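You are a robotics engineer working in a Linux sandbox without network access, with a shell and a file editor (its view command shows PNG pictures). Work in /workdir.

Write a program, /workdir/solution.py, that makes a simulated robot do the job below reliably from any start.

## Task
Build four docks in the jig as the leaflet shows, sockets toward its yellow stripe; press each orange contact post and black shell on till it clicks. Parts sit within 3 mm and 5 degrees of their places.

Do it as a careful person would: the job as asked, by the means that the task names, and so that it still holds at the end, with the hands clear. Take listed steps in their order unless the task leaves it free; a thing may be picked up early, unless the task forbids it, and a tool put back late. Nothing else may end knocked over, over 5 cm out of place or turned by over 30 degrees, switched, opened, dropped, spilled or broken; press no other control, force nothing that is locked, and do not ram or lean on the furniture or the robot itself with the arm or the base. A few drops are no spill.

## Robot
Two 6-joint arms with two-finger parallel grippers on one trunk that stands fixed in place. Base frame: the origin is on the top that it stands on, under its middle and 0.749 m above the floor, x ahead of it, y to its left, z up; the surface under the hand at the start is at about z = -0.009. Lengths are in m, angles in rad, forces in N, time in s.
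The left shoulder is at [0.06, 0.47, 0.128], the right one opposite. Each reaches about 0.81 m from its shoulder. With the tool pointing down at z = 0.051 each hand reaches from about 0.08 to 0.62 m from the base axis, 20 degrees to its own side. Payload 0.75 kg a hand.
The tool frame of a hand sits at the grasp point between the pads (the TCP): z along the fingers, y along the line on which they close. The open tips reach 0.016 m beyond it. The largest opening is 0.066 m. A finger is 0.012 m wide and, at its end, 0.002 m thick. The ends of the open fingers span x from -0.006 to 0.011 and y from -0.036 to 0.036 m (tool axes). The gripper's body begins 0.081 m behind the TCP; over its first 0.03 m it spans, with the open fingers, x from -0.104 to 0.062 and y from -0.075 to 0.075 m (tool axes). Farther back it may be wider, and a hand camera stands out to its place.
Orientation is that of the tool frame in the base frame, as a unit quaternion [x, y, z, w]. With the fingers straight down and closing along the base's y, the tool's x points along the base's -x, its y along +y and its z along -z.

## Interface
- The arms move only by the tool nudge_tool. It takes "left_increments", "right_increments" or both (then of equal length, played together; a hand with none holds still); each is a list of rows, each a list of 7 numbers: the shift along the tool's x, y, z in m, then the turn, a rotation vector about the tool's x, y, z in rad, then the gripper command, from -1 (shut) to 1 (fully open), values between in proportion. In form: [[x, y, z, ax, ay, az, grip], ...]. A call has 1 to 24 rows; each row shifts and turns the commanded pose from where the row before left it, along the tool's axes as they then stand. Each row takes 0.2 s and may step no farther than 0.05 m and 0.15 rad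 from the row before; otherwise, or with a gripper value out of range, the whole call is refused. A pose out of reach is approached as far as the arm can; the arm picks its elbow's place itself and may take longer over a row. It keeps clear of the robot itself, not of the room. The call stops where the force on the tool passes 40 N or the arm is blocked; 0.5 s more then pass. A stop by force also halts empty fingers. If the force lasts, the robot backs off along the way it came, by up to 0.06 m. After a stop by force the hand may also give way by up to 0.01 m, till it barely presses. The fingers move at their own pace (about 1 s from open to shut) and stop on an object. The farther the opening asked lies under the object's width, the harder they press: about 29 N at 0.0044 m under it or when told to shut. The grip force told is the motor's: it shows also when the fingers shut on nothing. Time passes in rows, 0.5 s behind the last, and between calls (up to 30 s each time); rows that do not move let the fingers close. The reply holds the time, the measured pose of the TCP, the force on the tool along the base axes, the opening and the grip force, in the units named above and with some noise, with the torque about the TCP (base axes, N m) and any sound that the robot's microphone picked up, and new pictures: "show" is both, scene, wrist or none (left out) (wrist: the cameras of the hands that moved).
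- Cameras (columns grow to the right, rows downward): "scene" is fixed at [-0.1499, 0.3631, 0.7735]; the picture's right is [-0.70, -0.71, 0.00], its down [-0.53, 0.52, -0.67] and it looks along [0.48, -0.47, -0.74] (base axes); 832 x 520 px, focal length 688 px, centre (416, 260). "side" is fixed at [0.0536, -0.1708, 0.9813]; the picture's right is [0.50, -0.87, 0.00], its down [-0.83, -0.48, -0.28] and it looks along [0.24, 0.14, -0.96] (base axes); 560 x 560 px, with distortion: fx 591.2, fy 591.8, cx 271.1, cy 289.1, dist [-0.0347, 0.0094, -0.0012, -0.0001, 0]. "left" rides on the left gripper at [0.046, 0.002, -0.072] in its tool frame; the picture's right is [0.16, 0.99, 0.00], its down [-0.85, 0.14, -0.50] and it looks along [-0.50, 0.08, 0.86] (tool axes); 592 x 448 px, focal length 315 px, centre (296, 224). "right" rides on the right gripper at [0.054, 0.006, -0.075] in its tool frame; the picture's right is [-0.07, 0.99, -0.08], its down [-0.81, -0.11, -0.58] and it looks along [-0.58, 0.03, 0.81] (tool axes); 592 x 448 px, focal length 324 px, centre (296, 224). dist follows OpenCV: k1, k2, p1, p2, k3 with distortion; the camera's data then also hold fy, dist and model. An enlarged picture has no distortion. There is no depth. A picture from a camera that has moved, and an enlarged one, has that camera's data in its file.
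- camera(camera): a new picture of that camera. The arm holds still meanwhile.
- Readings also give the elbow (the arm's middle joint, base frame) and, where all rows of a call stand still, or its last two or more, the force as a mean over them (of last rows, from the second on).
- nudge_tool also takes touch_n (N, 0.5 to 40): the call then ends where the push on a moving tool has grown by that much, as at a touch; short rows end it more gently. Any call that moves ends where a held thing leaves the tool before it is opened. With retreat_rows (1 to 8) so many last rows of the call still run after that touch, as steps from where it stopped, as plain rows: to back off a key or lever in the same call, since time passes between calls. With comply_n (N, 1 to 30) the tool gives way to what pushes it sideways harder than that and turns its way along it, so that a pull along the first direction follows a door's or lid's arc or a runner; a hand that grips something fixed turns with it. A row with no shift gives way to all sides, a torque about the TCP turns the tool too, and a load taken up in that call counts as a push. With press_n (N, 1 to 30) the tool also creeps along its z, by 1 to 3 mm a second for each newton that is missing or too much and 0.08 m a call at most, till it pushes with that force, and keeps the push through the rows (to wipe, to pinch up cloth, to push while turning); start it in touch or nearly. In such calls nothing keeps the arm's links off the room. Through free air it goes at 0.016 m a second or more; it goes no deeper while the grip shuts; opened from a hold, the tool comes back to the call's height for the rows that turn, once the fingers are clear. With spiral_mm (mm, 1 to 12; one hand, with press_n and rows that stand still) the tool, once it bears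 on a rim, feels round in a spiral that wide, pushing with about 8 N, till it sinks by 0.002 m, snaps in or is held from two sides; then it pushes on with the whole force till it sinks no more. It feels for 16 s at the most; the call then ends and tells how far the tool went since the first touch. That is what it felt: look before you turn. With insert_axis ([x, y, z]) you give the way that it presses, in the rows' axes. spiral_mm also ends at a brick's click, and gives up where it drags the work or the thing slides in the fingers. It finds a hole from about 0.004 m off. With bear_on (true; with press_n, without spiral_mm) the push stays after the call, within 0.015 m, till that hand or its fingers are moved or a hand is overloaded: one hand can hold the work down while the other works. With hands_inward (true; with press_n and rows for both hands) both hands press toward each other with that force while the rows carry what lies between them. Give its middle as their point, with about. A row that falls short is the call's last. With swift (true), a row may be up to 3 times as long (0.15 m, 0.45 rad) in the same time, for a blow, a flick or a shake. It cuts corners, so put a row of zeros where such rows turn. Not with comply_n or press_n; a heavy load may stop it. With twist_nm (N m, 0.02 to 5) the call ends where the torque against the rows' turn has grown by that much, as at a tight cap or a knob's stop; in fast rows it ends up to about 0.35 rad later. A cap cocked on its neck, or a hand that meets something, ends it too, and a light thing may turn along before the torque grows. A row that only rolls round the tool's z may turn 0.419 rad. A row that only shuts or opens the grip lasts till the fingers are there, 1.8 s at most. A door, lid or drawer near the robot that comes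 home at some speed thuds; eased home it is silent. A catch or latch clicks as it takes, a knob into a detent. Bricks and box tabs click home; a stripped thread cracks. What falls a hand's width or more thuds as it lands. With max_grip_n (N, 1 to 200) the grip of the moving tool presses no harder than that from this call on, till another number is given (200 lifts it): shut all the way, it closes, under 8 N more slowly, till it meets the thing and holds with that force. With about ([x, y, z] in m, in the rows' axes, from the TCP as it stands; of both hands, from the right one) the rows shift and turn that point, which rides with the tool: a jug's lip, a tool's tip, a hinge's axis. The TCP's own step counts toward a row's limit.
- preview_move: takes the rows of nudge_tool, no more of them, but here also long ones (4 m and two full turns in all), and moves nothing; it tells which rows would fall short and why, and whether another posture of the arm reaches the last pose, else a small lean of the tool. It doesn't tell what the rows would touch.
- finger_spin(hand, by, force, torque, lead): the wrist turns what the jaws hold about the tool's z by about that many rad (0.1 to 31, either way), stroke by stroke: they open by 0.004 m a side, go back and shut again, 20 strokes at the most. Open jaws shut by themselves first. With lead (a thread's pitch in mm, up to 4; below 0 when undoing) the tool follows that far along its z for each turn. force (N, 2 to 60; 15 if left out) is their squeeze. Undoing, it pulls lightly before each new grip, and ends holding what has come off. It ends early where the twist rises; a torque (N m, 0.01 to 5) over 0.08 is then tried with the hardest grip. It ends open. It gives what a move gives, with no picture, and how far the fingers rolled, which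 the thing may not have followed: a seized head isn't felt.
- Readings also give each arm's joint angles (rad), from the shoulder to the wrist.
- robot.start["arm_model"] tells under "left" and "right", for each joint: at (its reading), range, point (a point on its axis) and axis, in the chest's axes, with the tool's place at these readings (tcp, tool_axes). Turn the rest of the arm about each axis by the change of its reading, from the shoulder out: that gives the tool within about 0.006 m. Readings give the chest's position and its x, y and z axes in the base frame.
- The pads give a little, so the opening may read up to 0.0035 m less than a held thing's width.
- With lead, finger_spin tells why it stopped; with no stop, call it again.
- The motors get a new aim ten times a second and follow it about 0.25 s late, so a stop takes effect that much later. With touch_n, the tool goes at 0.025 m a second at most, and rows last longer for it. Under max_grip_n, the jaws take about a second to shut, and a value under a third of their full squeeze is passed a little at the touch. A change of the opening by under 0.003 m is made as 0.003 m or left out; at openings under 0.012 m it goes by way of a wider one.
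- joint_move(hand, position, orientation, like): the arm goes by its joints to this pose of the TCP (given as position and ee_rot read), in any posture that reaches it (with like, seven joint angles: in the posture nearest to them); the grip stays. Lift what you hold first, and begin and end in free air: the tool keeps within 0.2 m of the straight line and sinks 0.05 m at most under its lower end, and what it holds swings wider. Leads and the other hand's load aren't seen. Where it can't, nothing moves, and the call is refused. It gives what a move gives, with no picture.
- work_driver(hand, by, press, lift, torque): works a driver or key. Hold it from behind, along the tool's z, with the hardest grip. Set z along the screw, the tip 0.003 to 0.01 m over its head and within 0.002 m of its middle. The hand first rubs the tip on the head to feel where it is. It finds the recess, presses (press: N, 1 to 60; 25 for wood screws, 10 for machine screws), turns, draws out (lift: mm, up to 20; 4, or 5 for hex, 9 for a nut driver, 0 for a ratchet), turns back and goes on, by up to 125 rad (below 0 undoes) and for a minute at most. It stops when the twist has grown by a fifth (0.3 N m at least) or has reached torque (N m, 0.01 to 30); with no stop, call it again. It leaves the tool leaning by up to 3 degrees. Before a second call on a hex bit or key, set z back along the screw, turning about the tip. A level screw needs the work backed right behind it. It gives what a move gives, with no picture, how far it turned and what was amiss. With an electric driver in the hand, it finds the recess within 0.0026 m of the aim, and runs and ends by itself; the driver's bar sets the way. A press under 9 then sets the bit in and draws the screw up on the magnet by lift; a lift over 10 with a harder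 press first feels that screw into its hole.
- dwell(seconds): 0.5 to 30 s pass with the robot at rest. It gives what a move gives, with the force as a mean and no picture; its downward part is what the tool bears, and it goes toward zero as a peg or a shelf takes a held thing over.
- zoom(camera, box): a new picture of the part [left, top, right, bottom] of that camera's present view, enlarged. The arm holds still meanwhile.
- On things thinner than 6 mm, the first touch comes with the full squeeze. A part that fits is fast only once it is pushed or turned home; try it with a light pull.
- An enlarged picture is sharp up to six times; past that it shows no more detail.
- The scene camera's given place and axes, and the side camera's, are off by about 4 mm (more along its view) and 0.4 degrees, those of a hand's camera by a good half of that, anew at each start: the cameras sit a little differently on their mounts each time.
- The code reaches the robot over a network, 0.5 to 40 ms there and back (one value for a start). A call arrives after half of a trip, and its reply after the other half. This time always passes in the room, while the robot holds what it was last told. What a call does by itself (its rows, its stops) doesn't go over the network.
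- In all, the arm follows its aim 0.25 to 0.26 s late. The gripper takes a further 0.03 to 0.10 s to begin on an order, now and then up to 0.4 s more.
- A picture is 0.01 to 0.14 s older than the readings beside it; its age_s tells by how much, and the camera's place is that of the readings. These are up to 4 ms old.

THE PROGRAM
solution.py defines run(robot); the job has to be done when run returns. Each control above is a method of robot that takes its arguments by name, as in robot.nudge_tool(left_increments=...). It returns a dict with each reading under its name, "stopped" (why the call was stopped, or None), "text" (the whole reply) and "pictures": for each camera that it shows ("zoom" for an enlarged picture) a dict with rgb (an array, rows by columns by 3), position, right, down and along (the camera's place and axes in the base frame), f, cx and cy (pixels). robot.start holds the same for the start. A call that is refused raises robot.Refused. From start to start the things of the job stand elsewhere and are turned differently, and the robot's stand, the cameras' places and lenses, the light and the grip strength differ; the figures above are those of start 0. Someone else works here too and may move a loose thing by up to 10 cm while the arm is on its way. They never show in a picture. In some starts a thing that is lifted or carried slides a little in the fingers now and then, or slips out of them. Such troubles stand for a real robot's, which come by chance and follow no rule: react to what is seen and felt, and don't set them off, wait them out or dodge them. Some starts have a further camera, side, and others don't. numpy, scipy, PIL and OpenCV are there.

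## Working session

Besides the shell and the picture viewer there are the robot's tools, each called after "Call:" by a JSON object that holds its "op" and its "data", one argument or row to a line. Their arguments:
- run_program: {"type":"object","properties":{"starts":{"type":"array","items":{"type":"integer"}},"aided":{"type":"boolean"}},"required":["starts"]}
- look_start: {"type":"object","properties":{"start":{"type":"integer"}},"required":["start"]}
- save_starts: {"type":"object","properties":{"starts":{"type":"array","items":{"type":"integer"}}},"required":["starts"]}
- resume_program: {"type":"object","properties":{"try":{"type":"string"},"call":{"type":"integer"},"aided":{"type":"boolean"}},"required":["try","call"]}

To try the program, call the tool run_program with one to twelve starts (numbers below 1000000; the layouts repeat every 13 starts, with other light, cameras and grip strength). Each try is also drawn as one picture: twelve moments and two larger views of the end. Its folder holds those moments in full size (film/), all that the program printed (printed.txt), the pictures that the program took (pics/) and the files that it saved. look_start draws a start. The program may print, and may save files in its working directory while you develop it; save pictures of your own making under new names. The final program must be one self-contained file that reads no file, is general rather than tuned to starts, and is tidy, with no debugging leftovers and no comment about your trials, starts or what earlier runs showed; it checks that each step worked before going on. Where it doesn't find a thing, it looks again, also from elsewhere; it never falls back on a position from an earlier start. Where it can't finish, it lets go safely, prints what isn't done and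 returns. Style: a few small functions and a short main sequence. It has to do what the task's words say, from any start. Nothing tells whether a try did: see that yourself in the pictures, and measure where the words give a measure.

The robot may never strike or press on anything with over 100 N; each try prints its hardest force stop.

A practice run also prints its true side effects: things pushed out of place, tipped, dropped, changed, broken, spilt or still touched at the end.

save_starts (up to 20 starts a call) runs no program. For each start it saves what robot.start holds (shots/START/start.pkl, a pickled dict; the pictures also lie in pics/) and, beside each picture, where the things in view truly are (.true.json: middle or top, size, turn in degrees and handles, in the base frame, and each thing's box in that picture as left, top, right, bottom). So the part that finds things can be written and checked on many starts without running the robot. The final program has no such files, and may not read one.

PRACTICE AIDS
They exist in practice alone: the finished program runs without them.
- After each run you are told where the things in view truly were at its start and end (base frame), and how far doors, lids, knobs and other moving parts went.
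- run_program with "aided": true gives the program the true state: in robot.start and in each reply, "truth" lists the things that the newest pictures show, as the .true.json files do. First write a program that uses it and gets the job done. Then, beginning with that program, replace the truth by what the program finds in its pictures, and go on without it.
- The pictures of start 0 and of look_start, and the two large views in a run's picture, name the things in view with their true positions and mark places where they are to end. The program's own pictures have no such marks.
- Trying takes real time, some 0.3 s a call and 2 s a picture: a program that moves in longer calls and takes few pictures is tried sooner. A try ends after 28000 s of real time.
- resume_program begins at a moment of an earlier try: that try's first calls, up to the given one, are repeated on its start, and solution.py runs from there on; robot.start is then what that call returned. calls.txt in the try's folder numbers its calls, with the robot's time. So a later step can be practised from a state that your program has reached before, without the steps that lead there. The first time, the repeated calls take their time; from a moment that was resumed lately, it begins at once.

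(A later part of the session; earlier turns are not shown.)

```bash
cd /workdir; cat src/e_calib.py src/f_bench.py
```

```text
# ---------------------------------------------------------------- calibration

JIG_VIEWS = [(260, 0, 0, 0), (220, 0, 18, 0), (240, 30, -10, 18), (180, 0, -15, 0), (240, -30, 8, 0),
             (320, 0, 5, 25), (170, 25, 10, 25), (190, -15, 0, -12)]   # distance, then yaw and two tilts in degrees


def jig_by_stripe(view):
    """A first guess of the jig's pose from its long yellow stripe, if the whole of it shows."""
    places = level_grid((50, -350), (520, 350), 5)
    rgb, seen = view.colours(places), view.shows(places)
    yellow = cv2.morphologyEx(np.uint8(coloured(rgb / 90, "yellow") & (rgb[..., 1] > 1.6 * rgb[..., 2]) & seen),
                              cv2.MORPH_CLOSE, np.ones((3, 3)))
    inside = cv2.erode(np.uint8(seen), np.ones((5, 5))) > 0
    count, labels = cv2.connectedComponents(yellow)
    for label in range(1, count):
        points = places[labels == label]
        middle, spread = points.mean(0), points - points.mean(0)
        if len(points) > 1200 and inside[labels == label].all() and 220 < np.ptp(points[:, 1]) < 360:
            slope = spread[:, 0] @ spread[:, 1] / (spread[:, 1] @ spread[:, 1])
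            return shift(*middle) @ turn(z=-np.pi / 2 - np.arctan(slope)) @ shift(y=-44.6)
    return None


def find_jig(arm):
    """Sweeps the camera over the table till it sees the jig; gives the jig's pose in the camera's frame."""
    jig = jig_shape(1.0)
    for ahead, yaw in itertools.product((230, 160, 300), (0, 15 * DEG, -15 * DEG)):
        arm.go(shift(ahead, arm.side * 110, 270) @ turn(x=-arm.side * 12 * DEG) @ turn(z=yaw))
        view = arm.look()
        guess = jig_by_stripe(view)
        if guess is not None:
            stripe = guess @ shift(y=44.6)
            guesses = [shift(*(stripe - view.camera)[:3, 3] * farther) @ stripe @ turn(x, y) @ shift(y=-44.6)
                       for farther in np.arange(-0.12, 0.13, 0.02) for x in (-0.07, 0, 0.07) for y in (-0.07, 0, 0.07)]
            found, score = max((view.fit(jig, start, 6, (20, 20, 20, 0.2, 0.2, 0.2))
                                for start in view.search(jig, guesses, 15)[:3]), key=lambda fitted: fitted[1])
            if score > 0.5:
                return inv(view.camera) @ found
    raise Trouble("the jig was not found")


def solve_arms(sightings):
    """Fits the kit's scale, and each arm's place and joint errors, to its sightings of the jig."""
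    def misses(values):
        out = [[(values[0] - 1) / 0.04]]
        for (arm, seen), own in zip(sightings.items(), values[1:].reshape(-1, 15)):
            arm.base, arm.offsets, arm.sag = turn(z=own[3]) @ shift(*own[:3] * 100), np.r_[0, own[4:9]], own[9:]
            out += [own[4:9] / 0.05, own[9:] / 0.03]
            for angles, jig in seen:
                out.append(between(np.eye(4), arm.hand_at(angles) @ arm.mount @ pose(jig[:3, :3], jig[:3, 3] * values[0]))
                           / (0.4, 0.4, 0.4, 0.005, 0.002, 0.002))
        return np.concatenate(out)
    first = np.r_[1, np.tile(np.r_[-2.5, 0, 0, np.pi / 2, np.zeros(11)], len(sightings))]
    best = least_squares(misses, least_squares(misses, first, ftol=1e-3).x, loss="soft_l1", ftol=1e-4).x
    misses(best)
    return best[0]


def sight_jig(arm):
    """Looks at the jig, and at the fingers, from many sides; gives the joint angles and the jig's pose each time."""
    jig, given, mounts = find_jig(arm), arm.mount, []
    seen = [(arm.angles, jig)]
    for distance, yaw, pitch, roll in JIG_VIEWS:
        scale = solve_arms({arm: seen})
        arm.go(arm.facing((-arm.side * 40, 0, 0), distance, arm.side * yaw * DEG, (pitch * DEG, -arm.side * roll * DEG)))
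        view = arm.look()
        jig, score = view.find(jig_shape(scale), [turn(z=by * DEG) for by in (0, -1, 1, -2, 2)], 20, (10, 10, 10, 0.1, 0.1, 0.1), tries=1)
        jig, score = view.fit(jig_shape(scale), jig, 4, (10, 10, 10, 0.1, 0.1, 0.1))
        if score > 0.5:
            jig = inv(view.camera) @ jig
            seen.append((arm.angles, pose(jig[:3, :3], jig[:3, 3] / scale)))
        fingers, _ = view.cover.pop()
        guesses = [view.camera @ shift(z=farther) @ inv(given) for farther in (0, -3, 3, -6, 6)]
        hand, _ = view.find(fingers, guesses, 7, (3, 3, 3, 0.003, 0.003, 0.003))
        mounts.append(between(given, inv(hand) @ view.camera))
        arm.mount = moved(given, np.median(mounts, 0))
    arm.go(arm.base @ arm.rest())
    return seen


def calibrate(arms):
    """Ties both arms to the jig's frame; gives the scale of the kit."""
    for arm in arms:
        arm.jump(arm.rest())
    scale = solve_arms({arm: sight_jig(arm) for arm in arms})
    for arm in arms:
        arm.read(arm.reply)
    return scale


# ---------------------------------------------------------------- the parts

@dataclass(eq=False)
class Grip:
    hand: np.ndarray   # in the part's frame
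    width: float
    cost: float


@dataclass(eq=False)
class Kind:
    name: str
    shape: Shape
    colour: str     # it is spotted by a patch of this colour,
    patch: tuple    # which has this place on it
    breadth: int    # and about this breadth
    lies: list      # the ways in which it may lie
    grips: list     # the ways in which it may be held
    seats: list     # its poses in a nest, which are all as good
    lead: float     # how far above its seat it begins to engage
    aim: float      # how well it must be lined up by then
    on: int = 0     # the part of the dock that it goes on
    clicks: bool = False


@dataclass(eq=False)
class Part:
    kind: Kind
    pose: np.ndarray

    @property
    def middle(self):
        return apply(self.pose, self.kind.shape.middle)

    @property
    def corners(self):
        return apply(self.pose, self.kind.shape.corners)


def yawed(tilt, step, span=360):
    return [turn(z=yaw * DEG) @ turn(*np.multiply(tilt, DEG)) for yaw in range(0, span, step)]


def kinds_of_parts(scale):
    """The five kinds of parts, in the leaflet's order."""
    def grips(width, y, z, lean, yaws=(90, 270), cost=0.0):
        return [Grip(shift(0, y * scale, z * scale + 4 * abs(np.sin(pitch))) @ turn(z=yaw * DEG) @ turn(y=pitch), width * scale, cost)
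                for yaw in yaws for pitch in np.arange(-lean, lean + 1, 8) * DEG]

    def seats(y, z, step=360):
        return [shift(0, y * scale, z * scale) @ spun for spun in yawed((), step)]

    by_the_ends = [Grip(shift(z=15 * scale) @ spun @ turn(x=side * 90 * DEG) @ shift(z=-1), 30 * scale, 5.0)
                   for spun in yawed((), 90) for side in (1, -1)]
    return [Kind("plate", plate_shape(scale), "yellow", (2.9, 25.7, 2.5), 5, lies=yawed((), 6),
                 grips=grips(35.8, 0, 4, 24), seats=seats(0, 0), lead=2.4, aim=0.4),
            Kind("board", board_shape(scale), "green", (0, 4, 7), 25, lies=yawed((), 6),
                 grips=grips(15.1, -8.41, 4, 32), seats=seats(0, 5.3), lead=13.6, aim=0.7),
            Kind("ring", ring_shape(scale), "yellow", (0, 0, 5), 15, lies=[turn(), *yawed([22], 30), *yawed([90], 15, 180)],
                 grips=grips(18.1, 0, 2.8, 48, range(0, 360, 15)), seats=seats(10.55, 6.7, 15), lead=12.2, aim=0.6),
            Kind("post", post_shape(scale), "orange", (0, 0, 16), 9, lies=yawed((), 10, 180) + yawed([90], 10) + yawed([0, 90], 10),
                 grips=grips(13.1, 0, 14, 48) + grips(8.3, 0, 15, 48, (0, 180), 3.0) + by_the_ends,
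                 seats=seats(-8.41, 7.9, 180), lead=7.2, aim=0.35, on=1, clicks=True),
            Kind("shell", shell_shape(scale), "black", (0, 0, 18), 45, lies=yawed((), 6),
                 grips=grips(39, 0, 15, 32), seats=seats(0, 2.5), lead=7.0, aim=0.4, clicks=True)]


class Bench:
    """What is known of the work place, in the jig's frame."""

    def __init__(self, robot):
        self.arms = [Arm(robot, "left"), Arm(robot, "right")]
        self.scale = calibrate(self.arms)
        self.jig, self.kinds = jig_shape(self.scale), kinds_of_parts(self.scale)
        self.tray, self.leaflet, self.robot = tray_shape(self.scale), leaflet_shape(self.scale), robot_shape(self.arms)
        self.nests = [shift(x * self.scale) for x in NESTS]
        self.loose, self.docks, self.busy = [], [[] for _ in NESTS], None

    @property
    def parts(self):
        return sum(self.docks, self.loose)

    @property
    def fixtures(self):
        return [(self.robot, self.arms[0].base), *((shape, np.eye(4)) for shape in (self.leaflet, self.tray, self.jig))]

    def floor(self, place):
        """The height of the jig, the tray or the table at a place."""
        x, y = np.divide(place[:2], self.scale)
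        return self.scale * (0 if abs(x) < 145 and abs(y) < 49 else TRAY if abs(x) < 341 and -56 < y < 199 else TABLE)

    def around(self, place, reach, *but):
        return [(part.kind.shape, part.pose) for part in self.parts if part not in but and norm(part.middle - place) < reach]

    def nearer_arm(self, place):
        return self.arms[int(apply(inv(self.arms[0].base), (*place[:2], 0))[1] < 0)]

    def travel(self, arm, goal, hanging=0.0):
        """Brings a hand to a pose, clear over what stands on the way, once the other hand has made room."""
        if self.busy not in (None, arm):
            self.park()
        self.busy, arm.trim = arm, np.eye(4)
        ends = [arm.hand, goal]
        way = np.linspace(*(end[:2, 3] for end in ends), 30)
        reach = 80 + 170 * max(map(tilt_of, ends))
        tops = [part.corners[:, 2].max() for part in self.parts if norm(way - part.middle[:2], axis=1).min() < reach]
        level = max([3, *tops]) + hanging + 15
        arm.go(*(shift(z=level - end[2, 3]) @ end for end in ends if end[2, 3] < level - 3), goal, pace=20)

    def park(self):
        if self.busy:
            self.travel(self.busy, self.busy.base @ self.busy.rest())
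            self.busy.jump(self.busy.rest())
            self.busy = None


# ---------------------------------------------------------------- finding the parts

def next_patch(bench, places, mask, eye, kind, tried):
    """The likeliest place in a mask of its colour for one more part of this kind, or None."""
    low, mask = places[0, 0], np.uint8(mask)
    feet = [np.minimum(apply(bench.arms[0].base, piece.reshape(-1, 3)), (1e3, 1e3, 0.6 * eye[2])) for piece in bench.robot.pieces]
    for corners in (outline(145, 6, 0, y=44.6) * bench.scale, *feet, *(part.corners for part in bench.parts)):
        blot(mask, (eye + (corners - eye) * (low[2] - eye[2]) / (corners[:, 2:] - eye[2]) - low)[:, :2], 2)
    _, labels, stats, _ = cv2.connectedComponentsWithStats(mask)
    mask[stats[labels, cv2.CC_STAT_AREA] > 1200 + 8 * kind.breadth ** 2] = 0
    share = cv2.GaussianBlur(cv2.blur(np.float32(mask), (kind.breadth,) * 2), (0, 0), kind.breadth / 5)
    share = np.pad(share[40:-40, 40:-40], 40) * (places[..., 1] < 215 * bench.scale)
    for place in tried:
        cv2.circle(share, np.int32(place - low)[:2].tolist(), max(12, kind.breadth // 2), 0, -1)
    return places[np.unravel_index(share.argmax(), share.shape)] if share.max() > 0.45 else None


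def identify(bench, arm, kind, place):
    """The part of this kind whose coloured patch shows at a place, or None."""
    shape, view = kind.shape, arm.look([place], kind.shape.radius + norm(kind.patch - kind.shape.middle) + 10)
    guesses = []
    for lie in kind.lies:
        patch = apply(lie, kind.patch)
        height = bench.floor(place) + patch[2] - apply(lie, shape.corners)[:, 2].min()
        guesses.append(shift(*view.on_level(view.pixels(place), height) - patch) @ lie)
    found, score = view.find(shape, guesses, 0.4 * shape.radius, (10, 10, 6, 0.2, 0.2, 0.2), bench.around(place, 90), 6)
    return Part(kind, found) if score > (0.62 if kind.colour == "black" else 0.76) else None


def scan(bench, arm, target, distance, reach, yaw=0.0):
    """Looks anew at the loose parts within reach of a place."""
    target, arm.opening = np.r_[target[:2], TRAY], 66
    bench.travel(arm, arm.facing(target, distance, yaw))
    view, tray = arm.look(), level_grid((-320, 60), (320, 180), TRAY)
    if view.shows(tray).mean() > 0.1:
        arm.grey = np.median(view.colours(tray)[view.shows(tray)], 0)
    bench.loose = [part for part in bench.loose
                   if abs(part.middle - target)[:2].max() > reach - part.kind.shape.radius or not view.shows(part.corners).all()]
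    for kind in bench.kinds[::-1]:
        places, tried = level_grid(target - reach - 40, target + reach + 40, TRAY + kind.patch[2]), []
        mask = coloured(view.colours(places) / arm.grey, kind.colour) & view.shows(places)
        while len(tried) < 8 and (place := next_patch(bench, places, mask, view.camera[:3, 3], kind, tried)) is not None:
            tried.append(place)
            part = identify(bench, arm, kind, place)
            if part and view.shows(part.corners).mean() > 0.8:
                same = [other for other in bench.parts if other.kind is kind and norm(other.middle - part.middle) < 0.5 * kind.shape.radius + 2]
                bench.loose += [] if same else [part]


def survey(bench, kinds, yaws=(0, 50, -50)):
    """Looks over the bench, if need be from several sides, till all parts of these kinds are known."""
    likely, rest = [(80, 110), (255, 115), (255, 10)], [(200, -90), (70, -90), (75, 10), (390, 20), (380, 130), (170, 170), (0, 170)]
    for yaw, places, arm in itertools.product(yaws, (likely, rest), bench.arms):
        for x, y in places:
            if all(sum(part.kind is kind for part in bench.parts) >= len(NESTS) for kind in kinds):
                return
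            scan(bench, arm, np.array([-arm.side * x, y]) * bench.scale, 290, 135, arm.side * yaw * DEG)
```

```bash
cd /workdir; cat src/g_plan.py src/h_hand.py; cat dev/rec.py dev/mr.py dev/see.py dev/ed.py
```

```text
# ---------------------------------------------------------------- planning

@dataclass(eq=False)
class Move:
    cost: float
    arm: Arm
    part: Part
    grip: Grip
    goal: np.ndarray
    openings: tuple   # of the fingers, to take it and to let it go


@functools.cache
def hand_shapes(opening):
    return finger_shape(opening), body_shape(opening)


def gap(one, one_at, other, other_at):
    """About how far apart two shapes are; 30 stands for any more."""
    gaps = [30.0]
    for solid, wires, relative in ((one, other, inv(one_at) @ other_at), (other, one, inv(other_at) @ one_at)):
        points = apply(relative, wires.points)
        near = ((points > solid.corners.min(0) - 20) & (points < solid.corners.max(0) + 20)).all(1)
        if near.any():
            gaps.append(solid.distance(points[near]).min())
    return min(gaps)


def crowding(bench, part, hand, opening):
    """How near the hand comes to anything but the part: a cost that is about 10 when it touches."""
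    fingers, body = hand_shapes(round(opening))
    things = bench.fixtures + bench.around(hand[:3, 3], 90 + 200 * tilt_of(hand), part)
    lowest = min(apply(hand, body.corners), key=lambda corner: corner[2])
    gaps = [gap(fingers, hand, *thing) for thing in things] + [gap(body, hand, *thing) / 3 for thing in things]
    return 10 * np.exp(-np.r_[gaps, (lowest[2] - bench.floor(lowest)) / 3] / 1.2).sum()


def roomiest(bench, part, width, hand):
    """The cost of the best opening around this width at a pose of the hand, and that opening."""
    best = np.inf, width
    for spare in (14, 9, 5):
        if 50 / spare ** 2 < best[0]:
            best = min(best, (50 / spare ** 2 + crowding(bench, part, hand, width + spare), width + spare))
    return best


def strain(arm, hand):
    """How awkward a pose is for an arm, as a cost."""
    if not arm.reaches(hand, shift(z=95 - hand[2, 3]) @ hand):
        return np.inf
    angles = arm.angles_for(hand)
    return 3 * tilt_of(hand) + 0.3 * (1 - hand[1, 0]) + 2 * np.exp((0.27 - angles[2]) / 0.4) + 0.5 * abs(angles[3])


class Planner:
    """Finds how a part can be brought to a nest, if need be by setting it down on the way."""

    def __init__(self, bench, part, nest):
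        self.bench, self.part, self.nest, self.known = bench, part, nest, {}
        self.set_goals([(bench.nests[nest] @ seat, 0.0) for seat in part.kind.seats], 25 * DEG)

    def recall(self, function, *details):
        """The function's value, worked out once for each pose, which is the last of its details."""
        key = (function, *details[:-1], (details[-1].round(2) + 0.0).tobytes())
            self.known[key] = function(*details)

    def holds(self, at, lean):
        """The ways to hold the part at a pose, with a first part of their cost."""
        ground = apply(at, self.part.kind.shape.corners)[:, 2].min()
        for grip in self.part.kind.grips:
            hand = at @ grip.hand
            if hand[2, 2] > np.cos(lean):
                scrape = ground - apply(hand, outline(5, grip.width / 2 + 6, 0))[:, 2].min()
                for arm in self.bench.arms:
                    cost = grip.cost + np.exp(min(scrape / 0.6, 9)) + self.recall(strain, arm, hand)
                    if cost < 30:
                        yield cost, arm, grip

    def set_goals(self, goals, lean):
        """Takes the poses to aim for, each with the cost that is still to come from there."""
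        self.ends = {}
        for goal, onward in goals:
            for cost, arm, grip in self.holds(goal, lean):
                self.ends.setdefault((arm, grip), []).append((onward + cost, goal))

    def move_from(self, start, limit=80.0):
        """The cheapest move from a pose to any of the goals, or None."""
        options = [(first + second + norm((goal - start)[:2, 3]) / 300, arm, grip, goal)
                   for first, arm, grip in self.holds(start, 52 * DEG) for second, goal in self.ends.get((arm, grip), ())]
        best = None
        for cost, arm, grip, goal in sorted(options, key=lambda option: option[0]):
            if cost > limit:
                break
            costs, openings = zip(*(self.recall(roomiest, self.bench, self.part, grip.width, at @ grip.hand) for at in (start, goal)))
            if cost + sum(costs) < limit:
                limit = cost + sum(costs)
                best = Move(limit, arm, self.part, grip, goal, openings)
        return best

    def free_spots(self):
        """Level places with room for the part, the most central first."""
        bench, shape = self.bench, self.part.kind.shape
        room = Shape([[circle(shape.radius - 2, z) for z in (3, 40)]], step=3)
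        places = [(x, 0) for nest, x in enumerate(NESTS) if nest != self.nest]
        places += [(side * x, y) for side in (1, -1) for x, y in ((190, 0), (255, 20), (205, 110), (60, -100), (150, -100), (65, 113))]
        spots = [shift(*place, bench.floor(place)) for place in np.multiply(places, bench.scale)]
        return sorted((spot for spot in spots if all(gap(room, spot, *thing) > 0.5 for thing in bench.fixtures)
                       and all(gap(room, spot, *thing) > 8 for thing in bench.around(spot[:3, 3], 100, self.part))
                       and norm((spot - bench.arms[0].base)[:2, 3]) > 165),
                      key=lambda spot: abs((inv(bench.arms[0].base) @ spot)[1, 3]))

    def add_stop(self, lie):
        """Makes the goals poses on free spots, lying so, from which the present goals can be reached."""
        shape = self.part.kind.shape
        lie = shift(*-np.r_[apply(lie, shape.middle)[:2], apply(lie, shape.corners)[:, 2].min()]) @ lie
        stops = [spot @ spun @ lie for spot in self.free_spots()[:6] for spun in yawed((), 45 if tilt_of(self.part.pose) > 0.7 else 180)]
        self.set_goals([(stop, move.cost + 3) for stop in stops if (move := self.move_from(stop, 40))], 52 * DEG)


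def flattened(frame):
    """The frame tipped onto its nearest face."""
    up = frame[:3, abs(frame[2, :3]).argmax()]
    return moved(frame, np.r_[0, 0, 0, unit(np.cross(up * up[2], (0, 0, 1))) * np.arccos(min(1, abs(up[2])))])


def plan(bench, parts, nest):
    """The next move that brings one of these parts toward a nest."""
    planners, best = [Planner(bench, part, nest) for part in parts], None
    for stops in range(3):
        for planner in planners:
            if stops:
                planner.add_stop(np.eye(4) if stops == 1 else flattened(planner.part.pose))
            best = planner.move_from(planner.part.pose, best.cost if best else 80) or best
        if best and best.cost < 10 + 7 * stops:
            break
    if not best:
        raise Trouble(f"no {parts[0].kind.name} can be brought to nest {nest + 1}")
    return best


# ---------------------------------------------------------------- handling

LOOSE, LEVEL = (5, 5, 5, 0.15, 0.15, 0.15), (2, 2, 2, 0.004, 0.004, 0.03)   # doubts about a pose


def track(bench, view, part, reach, doubt=LOOSE, cover=(), turns=((0, 0, 0),)):
    """Finds a part near where it is thought to be; tells whether it is there."""
    cover = [*cover, *bench.around(part.middle, 110, part)]
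    guesses = [shift(*part.middle + (0, 0, z)) @ turn(*by) @ shift(*-part.middle) @ part.pose for by in turns for z in (0, -reach / 2, reach / 2)]
    found, score = view.find(part.kind.shape, guesses, reach, doubt, cover, 2)
    if score > 0.6:
        part.pose = found
    return score > 0.6


def sight_nest(bench, arm, view, nest, cover=()):
    """Corrects the arm, and a picture that it took of a nest, by where the jig shows in it."""
    cover = [*cover, *bench.around(bench.nests[nest][:3, 3], 120)]
    site, score = view.find(bench.jig, [shift(z=z) for z in (0, -3, 3)], 6, (5, 5, 5, 0.004, 0.004, 0.02), cover, 2)
    if score < 0.7:
        raise Trouble("the jig is not where it was")
    arm.trim, view.camera = inv(site) @ arm.trim, inv(site) @ view.camera
    view.cover = [(shape, inv(site) @ place) for shape, place in view.cover]


class Hold:
    """A part on its way in a hand."""

    def __init__(self, bench, move):
        self.bench, self.move, self.arm, self.part = bench, move, move.arm, move.part
        self.goal, self.held = move.goal, inv(move.grip.hand)

    def pick(self):
        """Takes the part, steering by the camera."""
        bench, arm, part, grip = self.bench, self.arm, self.part, self.move.grip
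        clear = max(4, apply(self.held, part.kind.shape.corners)[:, 2].max())
        bench.travel(arm, part.pose @ grip.hand @ shift(z=clear + 22))
        arm.grip(self.move.openings[0])
        for above, slack in ((clear + 4, (0.9, 0.9, 2)), (0, (0.9, 0.9, 0.9))):
            if not track(bench, arm.look(part.corners, 12), part, 8):
                raise Trouble(f"a {part.kind.name} is not where it was")
            arm.go(part.pose @ grip.hand @ shift(z=above + 0.7), pace=4)
            arm.settle(part.pose @ grip.hand @ shift(z=above), (*slack, 0.025, 0.025, 0.025))
        if norm((arm.hand - part.pose @ grip.hand)[:3, 3]) > 3.5:
            raise Trouble(f"the fingers did not get round a {part.kind.name}")
        arm.grip(0)
        if abs(arm.width + 1.5 - grip.width) > 2 + 0.15 * grip.width:
            arm.grip(self.move.openings[0])
            raise Trouble(f"a {part.kind.name} was not gripped")
        self.held = inv(arm.hand) @ part.pose
        self.held = shift(y=-apply(self.held, grip.hand[:3, 3])[1]) @ self.held
        bench.loose.remove(part)
        arm.go(shift(z=12) @ arm.hand, pace=4)
        self.see()

    def see(self):
        """Measures how the part sits in the fingers; gives the picture, which shows the goal too if that is near."""
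        arm, part = self.arm, self.part
        part.pose = arm.hand @ self.held
        goal = self.goal if norm((self.goal - part.pose)[:2, 3]) < 20 else part.pose
        view = arm.look(np.r_[part.corners, apply(goal, part.kind.shape.corners)], 25)
        swings = [arm.hand[:3, 1] * by * DEG for by in (0, -8, 8, -16, 16)]
        if not (track(self.bench, view, part, 5, turns=swings) and arm.width > 0.5 * self.move.grip.width):
            raise Trouble(f"a {part.kind.name} has slipped")
        self.held = inv(arm.hand) @ part.pose
        return view

    def over(self, height):
        """The hand's pose with the part so far above its goal."""
        return shift(z=height) @ self.goal @ inv(self.held)

    def carry(self, height):
        hanging = max(hand[2, 3] - apply(hand @ self.held, self.part.kind.shape.corners)[:, 2].min() for hand in (self.arm.hand, self.over(0)))
        self.bench.travel(self.arm, self.over(height), hanging)

    def let_go(self):
        arm = self.arm
        arm.push(0)
        self.part.pose = arm.hand @ self.held
        arm.grip(self.move.openings[1])
        self.bench.loose.append(self.part)
        arm.go(shift(z=self.part.corners[:, 2].max() + 18 - arm.hand[2, 3]) @ arm.hand, pace=4)

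    def set_down(self):
        """Lowers the part at its goal till it bears on something, and lets it go."""
        arm = self.arm
        self.carry(12)
        self.see()
        arm.settle(self.over(8), (2, 2, 2, 0.015, 0.015, 0.04), self.held)
        for depth in (3, 6, 9):
            arm.go(self.over(-depth), pace=2, learn=False)
            if (arm.hand - self.over(-depth))[2, 3] > 2.5:
                break
        self.let_go()

    def miss(self, nest):
        """Looks at the part and at what it goes on; gives how far it is from its seat."""
        bench, kind = self.bench, self.part.kind
        view = self.see()
        sight_nest(bench, self.arm, view, nest, [(kind.shape, self.part.pose)])
        self.part.pose = self.arm.hand @ self.held
        if bench.docks[nest]:
            base = bench.docks[nest][kind.on]
            track(bench, view, base, 1.5, LEVEL, [(kind.shape, self.part.pose)])
            self.goal = flattened(base.pose) @ inv(bench.nests[nest] @ base.kind.seats[0]) @ self.move.goal
        return between(self.goal, self.part.pose)

    def line_up(self, nest, height, aim):
        slack = np.array([aim, aim, 1.2, 0.02, 0.02, 0.012])
        self.arm.go(self.over(height), pace=4)
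        for _ in range(6):
            if (abs(self.miss(nest) - (0, 0, height, 0, 0, 0)) < slack * (1, 1, 1.5, 1.5, 1.5, 1.5)).all():
                break
            self.arm.settle(self.over(height), slack, self.held)

    def press(self):
        """Bears down harder and harder till the part clicks."""
        for force in range(6, 40, 3):
            if not self.arm.clicked:
                self.arm.push(force)

    def seat(self, nest):
        """Brings the part into its seat, presses it home if it is one that clicks, and lets it go."""
        arm, kind = self.arm, self.part.kind
        top = max([kind.lead, *(part.corners[:, 2].max() - self.goal[2, 3] for part in self.bench.docks[nest])])
        self.carry(top + 10)
        self.miss(nest)
        arm.clicked = False
        if top > kind.lead + 10:
            self.line_up(nest, top - 10, 1.0)
        for _ in range(7):
            self.line_up(nest, kind.lead + 2.2, kind.aim)
            arm.go(self.over(-2), pace=2, learn=False)
            if self.miss(nest)[2] < 0.45 * min(kind.lead, 7) or arm.clicked:
                break
        else:
            raise Trouble(f"a {kind.name} does not go into its seat")
        if kind.clicks:
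            self.press()
        self.let_go()


# ---------------------------------------------------------------- the job

def in_seat(bench, part, nest):
    """Whether a part lies flat in its place in a nest."""
    shape = part.kind.shape
    offs = min((part.corners - apply(bench.nests[nest] @ seat, shape.corners) for seat in part.kind.seats), key=norm)
    return norm(offs.mean(0)[:2]) < 2.6 and abs(offs[:, 2]).max() < (1.4 if part.kind is bench.kinds[0] else 2.2)


def inspect(bench, arm, nest):
    """Looks at a nest; what is not in its seat there, and all on top of that, counts as loose again."""
    dock = bench.docks[nest]
    view = arm.look(np.concatenate([part.corners for part in dock]), 15)
    sight_nest(bench, arm, view, nest)
    for part in dock[-1:] if len(dock) == len(bench.kinds) else dock[::-1]:
        seen = track(bench, view, part, 2, (3, 3, 3, 0.03, 0.03, 0.05))
        if not in_seat(bench, part, nest) if seen else part is dock[-1]:
            bench.loose += dock[dock.index(part):]
            del dock[dock.index(part):]
            raise Trouble(f"a {part.kind.name} is not in its seat")


def choose(bench, kind, nest):
    """Plans the next move, after a close look at the part that it takes and at what lies beside that."""
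    for look_closely in (True, False):
        if not any(part.kind is kind for part in bench.loose):
            survey(bench, [kind])
        parts = [part for part in bench.loose if part.kind is kind]
        if not parts:
            raise Trouble(f"no {kind.name} was found")
        move = plan(bench, [part for part in parts if bench.floor(part.middle) == 0] or parts, nest)
        if look_closely:
            scan(bench, move.arm, move.part.middle, 200, 35 + kind.shape.radius)
    return move


def recover(bench, hold):
    """Puts back what is still held, lifts the hand clear and looks at what lies under it."""
    arm = hold.arm
    if arm.opening == 0 and arm.width > 4:
        hold.goal = hold.origin
        hold.set_down()
    place = arm.hand[:3, 3]
    arm.go(shift(z=max(10, 55 - place[2])) @ arm.hand, pace=5)
    arm.jump(arm.chain.hand(arm.angles))
    if hold.part in bench.loose:
        bench.loose.remove(hold.part)
    scan(bench, arm, place, 250, 120)


def add_part(bench, kind, nest):
    """One move toward having a part of this kind in a nest."""
    hold = Hold(bench, choose(bench, kind, nest))
    hold.origin = hold.part.pose
    try:
        if kind.clicks or not in_seat(bench, hold.part, nest):
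            hold.pick()
            if not in_seat(bench, Part(kind, hold.goal), nest):
                return hold.set_down()
            hold.seat(nest)
            if kind.clicks and not hold.arm.clicked:
                raise Trouble(f"a {kind.name} did not click")
        bench.loose.remove(hold.part)
        bench.docks[nest].append(hold.part)
        inspect(bench, hold.arm, nest)
    except Trouble as trouble:
        print(f"Nest {nest + 1}: {trouble}; trying again.")
        recover(bench, hold)


def build_dock(bench, nest):
    dock = bench.docks[nest]
    for _ in range(16):
        if len(dock) < len(bench.kinds):
            add_part(bench, bench.kinds[len(dock)], nest)


def run(robot):
    bench = Bench(robot)
    survey(bench, bench.kinds, yaws=(0,))
    work(bench)


def work(bench):
    middle = inv(bench.arms[0].base)
    for nest in [0, *sorted((1, 2, 3), key=lambda nest: -abs((middle @ bench.nests[nest])[1, 3]))]:
        build_dock(bench, nest)
    bench.park()


# ================================================================ DEV
import pickle, time, traceback
np.set_printoptions(precision=2, suppress=True, linewidth=220)
class Recorder:
    def __init__(s, robot):
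        s.robot = robot; s.start = robot.start; s.Refused = robot.Refused; s.log = []; s.real = 0
    def __getattr__(s, name):
        def call(**kw):
            t = time.time()
            try: r = getattr(s.robot, name)(**kw)
            except s.Refused as e:
                note('REFUSED', name, e); s.log.append((name, kw, dict(refused=str(e)))); raise
            s.real += time.time() - t
            k = dict(r); k['pictures'] = {c: {a: b for a, b in p.items() if a != 'rgb'} for c, p in r.get('pictures', {}).items()}
            s.log.append((name, kw, k)); return r
        return call
REC = None; NOTES = None; DATA = []
def note(*a):
    print('[%d]' % len(REC.log), *[('%.2f' % x) if isinstance(x, (float, np.floating)) else x for x in a], file=NOTES, flush=True)
def pp(T):
    return '(%.1f %.1f %.1f | %.1f %.1f %.1f)' % (*T[:3, 3], *Rotation.from_matrix(T[:3, :3]).as_euler('xyz', degrees=True))
def dd(d): return np.r_[d[:3], d[3:] / DEG]
_follow = Arm.follow
def follow(s, path, *a, **k):
    q0, lag, fr = s.angles, s.lag.copy(), s.friction.copy()
    _follow(s, path, *a, **k)
    DATA.append(dict(k='follow', n=len(REC.log), h=s.name, q0=q0, goal=path[-1], prev=([q0] + list(path))[-2], q=s.angles, aim=s.aim, lag=lag, fr=fr, rows=len(path), lev=s.chain.levers(s.angles)))
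Arm.follow = follow
_main = globals().get('run')
def run(robot):
    global REC, NOTES
    REC = Recorder(robot); NOTES = NOTES or open('notes.txt', 'w'); t = time.time()
    try: (globals().get('main') or _main)(REC)
    except Exception: print(traceback.format_exc()[-1500:])
    finally:
        if type(robot).__name__ != 'Replay': pickle.dump(dict(start=robot.start, log=REC.log, data=DATA), open('rec.pkl', 'wb'))
_view_of = Arm.view_of
def view_of(s, p):
    v = _view_of(s, p); v.n = len(REC.log); v.arm = s.name; v.width = s.width
    if p is not s.lens: DATA.append(dict(k='view', n=v.n, h=s.name, cam=v.camera, hand=s.hand, w=s.width, grey=s.grey))
    return v
Arm.view_of = view_of
_identify = identify
def identify(bench, arm, kind, place):
    r = _identify(bench, arm, kind, place)
    DATA.append(dict(k='identify', n=len(REC.log), kind=kind.name, place=place, scale=bench.scale, grey=arm.grey, res=LAST[0], ok=r is not None, parts=[(p.kind.name, p.pose) for p in bench.parts]))
    note('  identify', kind.name, pp(LAST[0][0]), LAST[0][1], 'ok' if r else 'NO'); return r
LAST = [None]; _find = View.find
def find(s, *a, **k):
    LAST[0] = _find(s, *a, **k); return LAST[0]
View.find = find
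import os, resource
class _P(pickle.Pickler):
    def persistent_id(s, o):
        if o is REC: return 'robot'
        if isinstance(o, Kind): return 'kind ' + o.name
        if isinstance(o, type) and o.__name__ in ('Arm', 'Chain', 'Part', 'Shape', 'Bench'): return o.__name__
def checkpoint(bench, tag='', **extra):
    with open('state_%d.pkl' % len(REC.log), 'wb') as f:
        pickle.dump(bench.scale, f); _P(f).dump((dict(arms=bench.arms, loose=bench.loose, docks=bench.docks, busy=bench.busy), extra))
    note('CHECKPOINT', tag)
def restore(path=None):
    f = open(path or open('/workdir/dev/resume.txt').read().strip(), 'rb'); scale = pickle.load(f)
    g = globals(); keep = g['Arm'], g['calibrate']; g['Arm'] = lambda *a: None; g['calibrate'] = lambda a: scale
    kinds = kinds_of_parts(scale)
    class U(pickle.Unpickler):
        def persistent_load(s, k):
            return REC if k == 'robot' else keep[0] if k == 'Arm' else [x for x in kinds if x.name == k[5:]][0] if k.startswith('kind ') else g[k]
    d, extra = U(f).load(); arms = list(d['arms']); g['Arm'] = lambda *a: arms.pop(0)
    b = Bench(REC); g['Arm'], g['calibrate'] = keep; b.__dict__.update(d); b.kinds = kinds
    for a in b.arms:
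        if a.name + '_width' in REC.start:
            old = a.hand; a.read(REC.start); note('restored', a.name, dd(between(old, a.hand)))
    return b, extra
_track = track
def track(bench, view, part, *a, **k):
    guess = part.pose; r = _track(bench, view, part, *a, **k)
    DATA.append(dict(k='track', n=view.n, kind=part.kind.name, guess=guess, scale=bench.scale, res=LAST[0], cam=view.camera, args=(a[:2], k.get('turns')), parts=[(p.kind.name, p.pose) for p in bench.parts if p is not part and norm(p.middle - part.middle) < 110]))
    if not QUIET or not r: note('  track', part.kind.name, pp(LAST[0][0]), LAST[0][1], 'moved', ds(between(guess, LAST[0][0])))
    SC.append(LAST[0][1]); return r
QUIET = False; SC = []
def ds(d): return '[%.2f %.2f %.2f|%.1f %.1f %.1f]' % tuple(dd(d))
def fz(arm): return 'F(%.0f %.0f %.0f)' % tuple(arm.reply[arm.name + '_wrist_force'])
_sight_nest = sight_nest
def sight_nest(bench, arm, view, nest, cover=()):
    cam = view.camera
    try: _sight_nest(bench, arm, view, nest, cover)
    finally:
        SC.append(LAST[0][1]); DATA.append(dict(k='track', n=view.n, kind='jig', res=LAST[0], cam=cam))
        if not QUIET: note('  jig', pp(LAST[0][0]), LAST[0][1])
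_miss = Hold.miss
def miss(s, nest):
    global QUIET
    QUIET = True; SC.clear(); h = s.held
    try: r = _miss(s, nest)
    finally: QUIET = False
    N = s.bench.nests[nest]
    note('  miss', ds(r), 'sc', *SC, 'goal', ds(between(s.move.goal, s.goal)), 'trim', ds(between(N, s.arm.trim @ N)), 'slid %.1f' % norm((h - s.held)[:3, 3]), fz(s.arm))
    DATA.append(dict(k='miss', n=len(REC.log), kind=s.part.kind.name, miss=r, h=s.arm.name, hand=s.arm.hand, q=s.arm.angles)); return r
Hold.miss = miss
_push = Arm.push
def push(s, force):
    H = s.hand; _push(s, force); note('  push', force, fz(s), ds(between(H, s.hand)), s.reply.get('heard') or '')
Arm.push = push
_plan = plan
def plan(bench, parts, nest):
    t = time.process_time(); m = _plan(bench, parts, nest)
    note('PLAN', m.part.kind.name, 'nest', nest, m.cost, m.arm.name, pp(m.part.pose), 'grip', pp(m.grip.hand), 'to', pp(m.goal), 'spare %.0f %.0f' % tuple(np.subtract(m.openings, m.grip.width)), 'cpu %.1f' % (time.process_time() - t), 'lag', (m.arm.lag * 1e3).round()); return m
_add_part = add_part
def add_part(bench, kind, nest):
    checkpoint(bench, '%s nest %d %s' % (kind.name, nest, [sum(p.kind is k for p in bench.parts) for k in bench.kinds]))
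    if os.path.exists('/workdir/dev/STOP'): raise RuntimeError('stop file')
    return _add_part(bench, kind, nest)
_print = print
def print(*a, **k):
    if 'file' not in k and NOTES: _print('[%d] PRINT' % len(REC.log), *a, file=NOTES, flush=True)
    _print(*a, **k)
def main(robot):
    work(restore()[0])
from off import *
r=runs(sys.argv[1])[0];K={k.name:k.shape for k in kinds_of_parts(r.scale)};K['jig']=jig_shape(r.scale);ims=[]
sc=float(os.environ.get('SC',.7))
for n in map(int,sys.argv[2:]):
    v=r.view(abs(n));it=[(K[d['kind']],v.camera@inv(d.get('cam',v.camera))@d['res'][0]) for d in r.of('track')+r.of('identify') if d['n']==abs(n)]
    ims.append(draw(v,it if n>0 else [],sc,text=str(n)))
show(ims,min(len(ims),int(2.9/sc)))
def sub(f,a,b):
    f='/workdir/'+f;s=open(f).read();assert a in s,a;open(f,'w').write(s.replace(a,b))
def cut(f,a,b,new):
    f='/workdir/'+f;s=open(f).read();i=s.index(a);j=s.index(b,i+1) if b else len(s);open(f,'w').write(s[:i]+new+s[j:])
```

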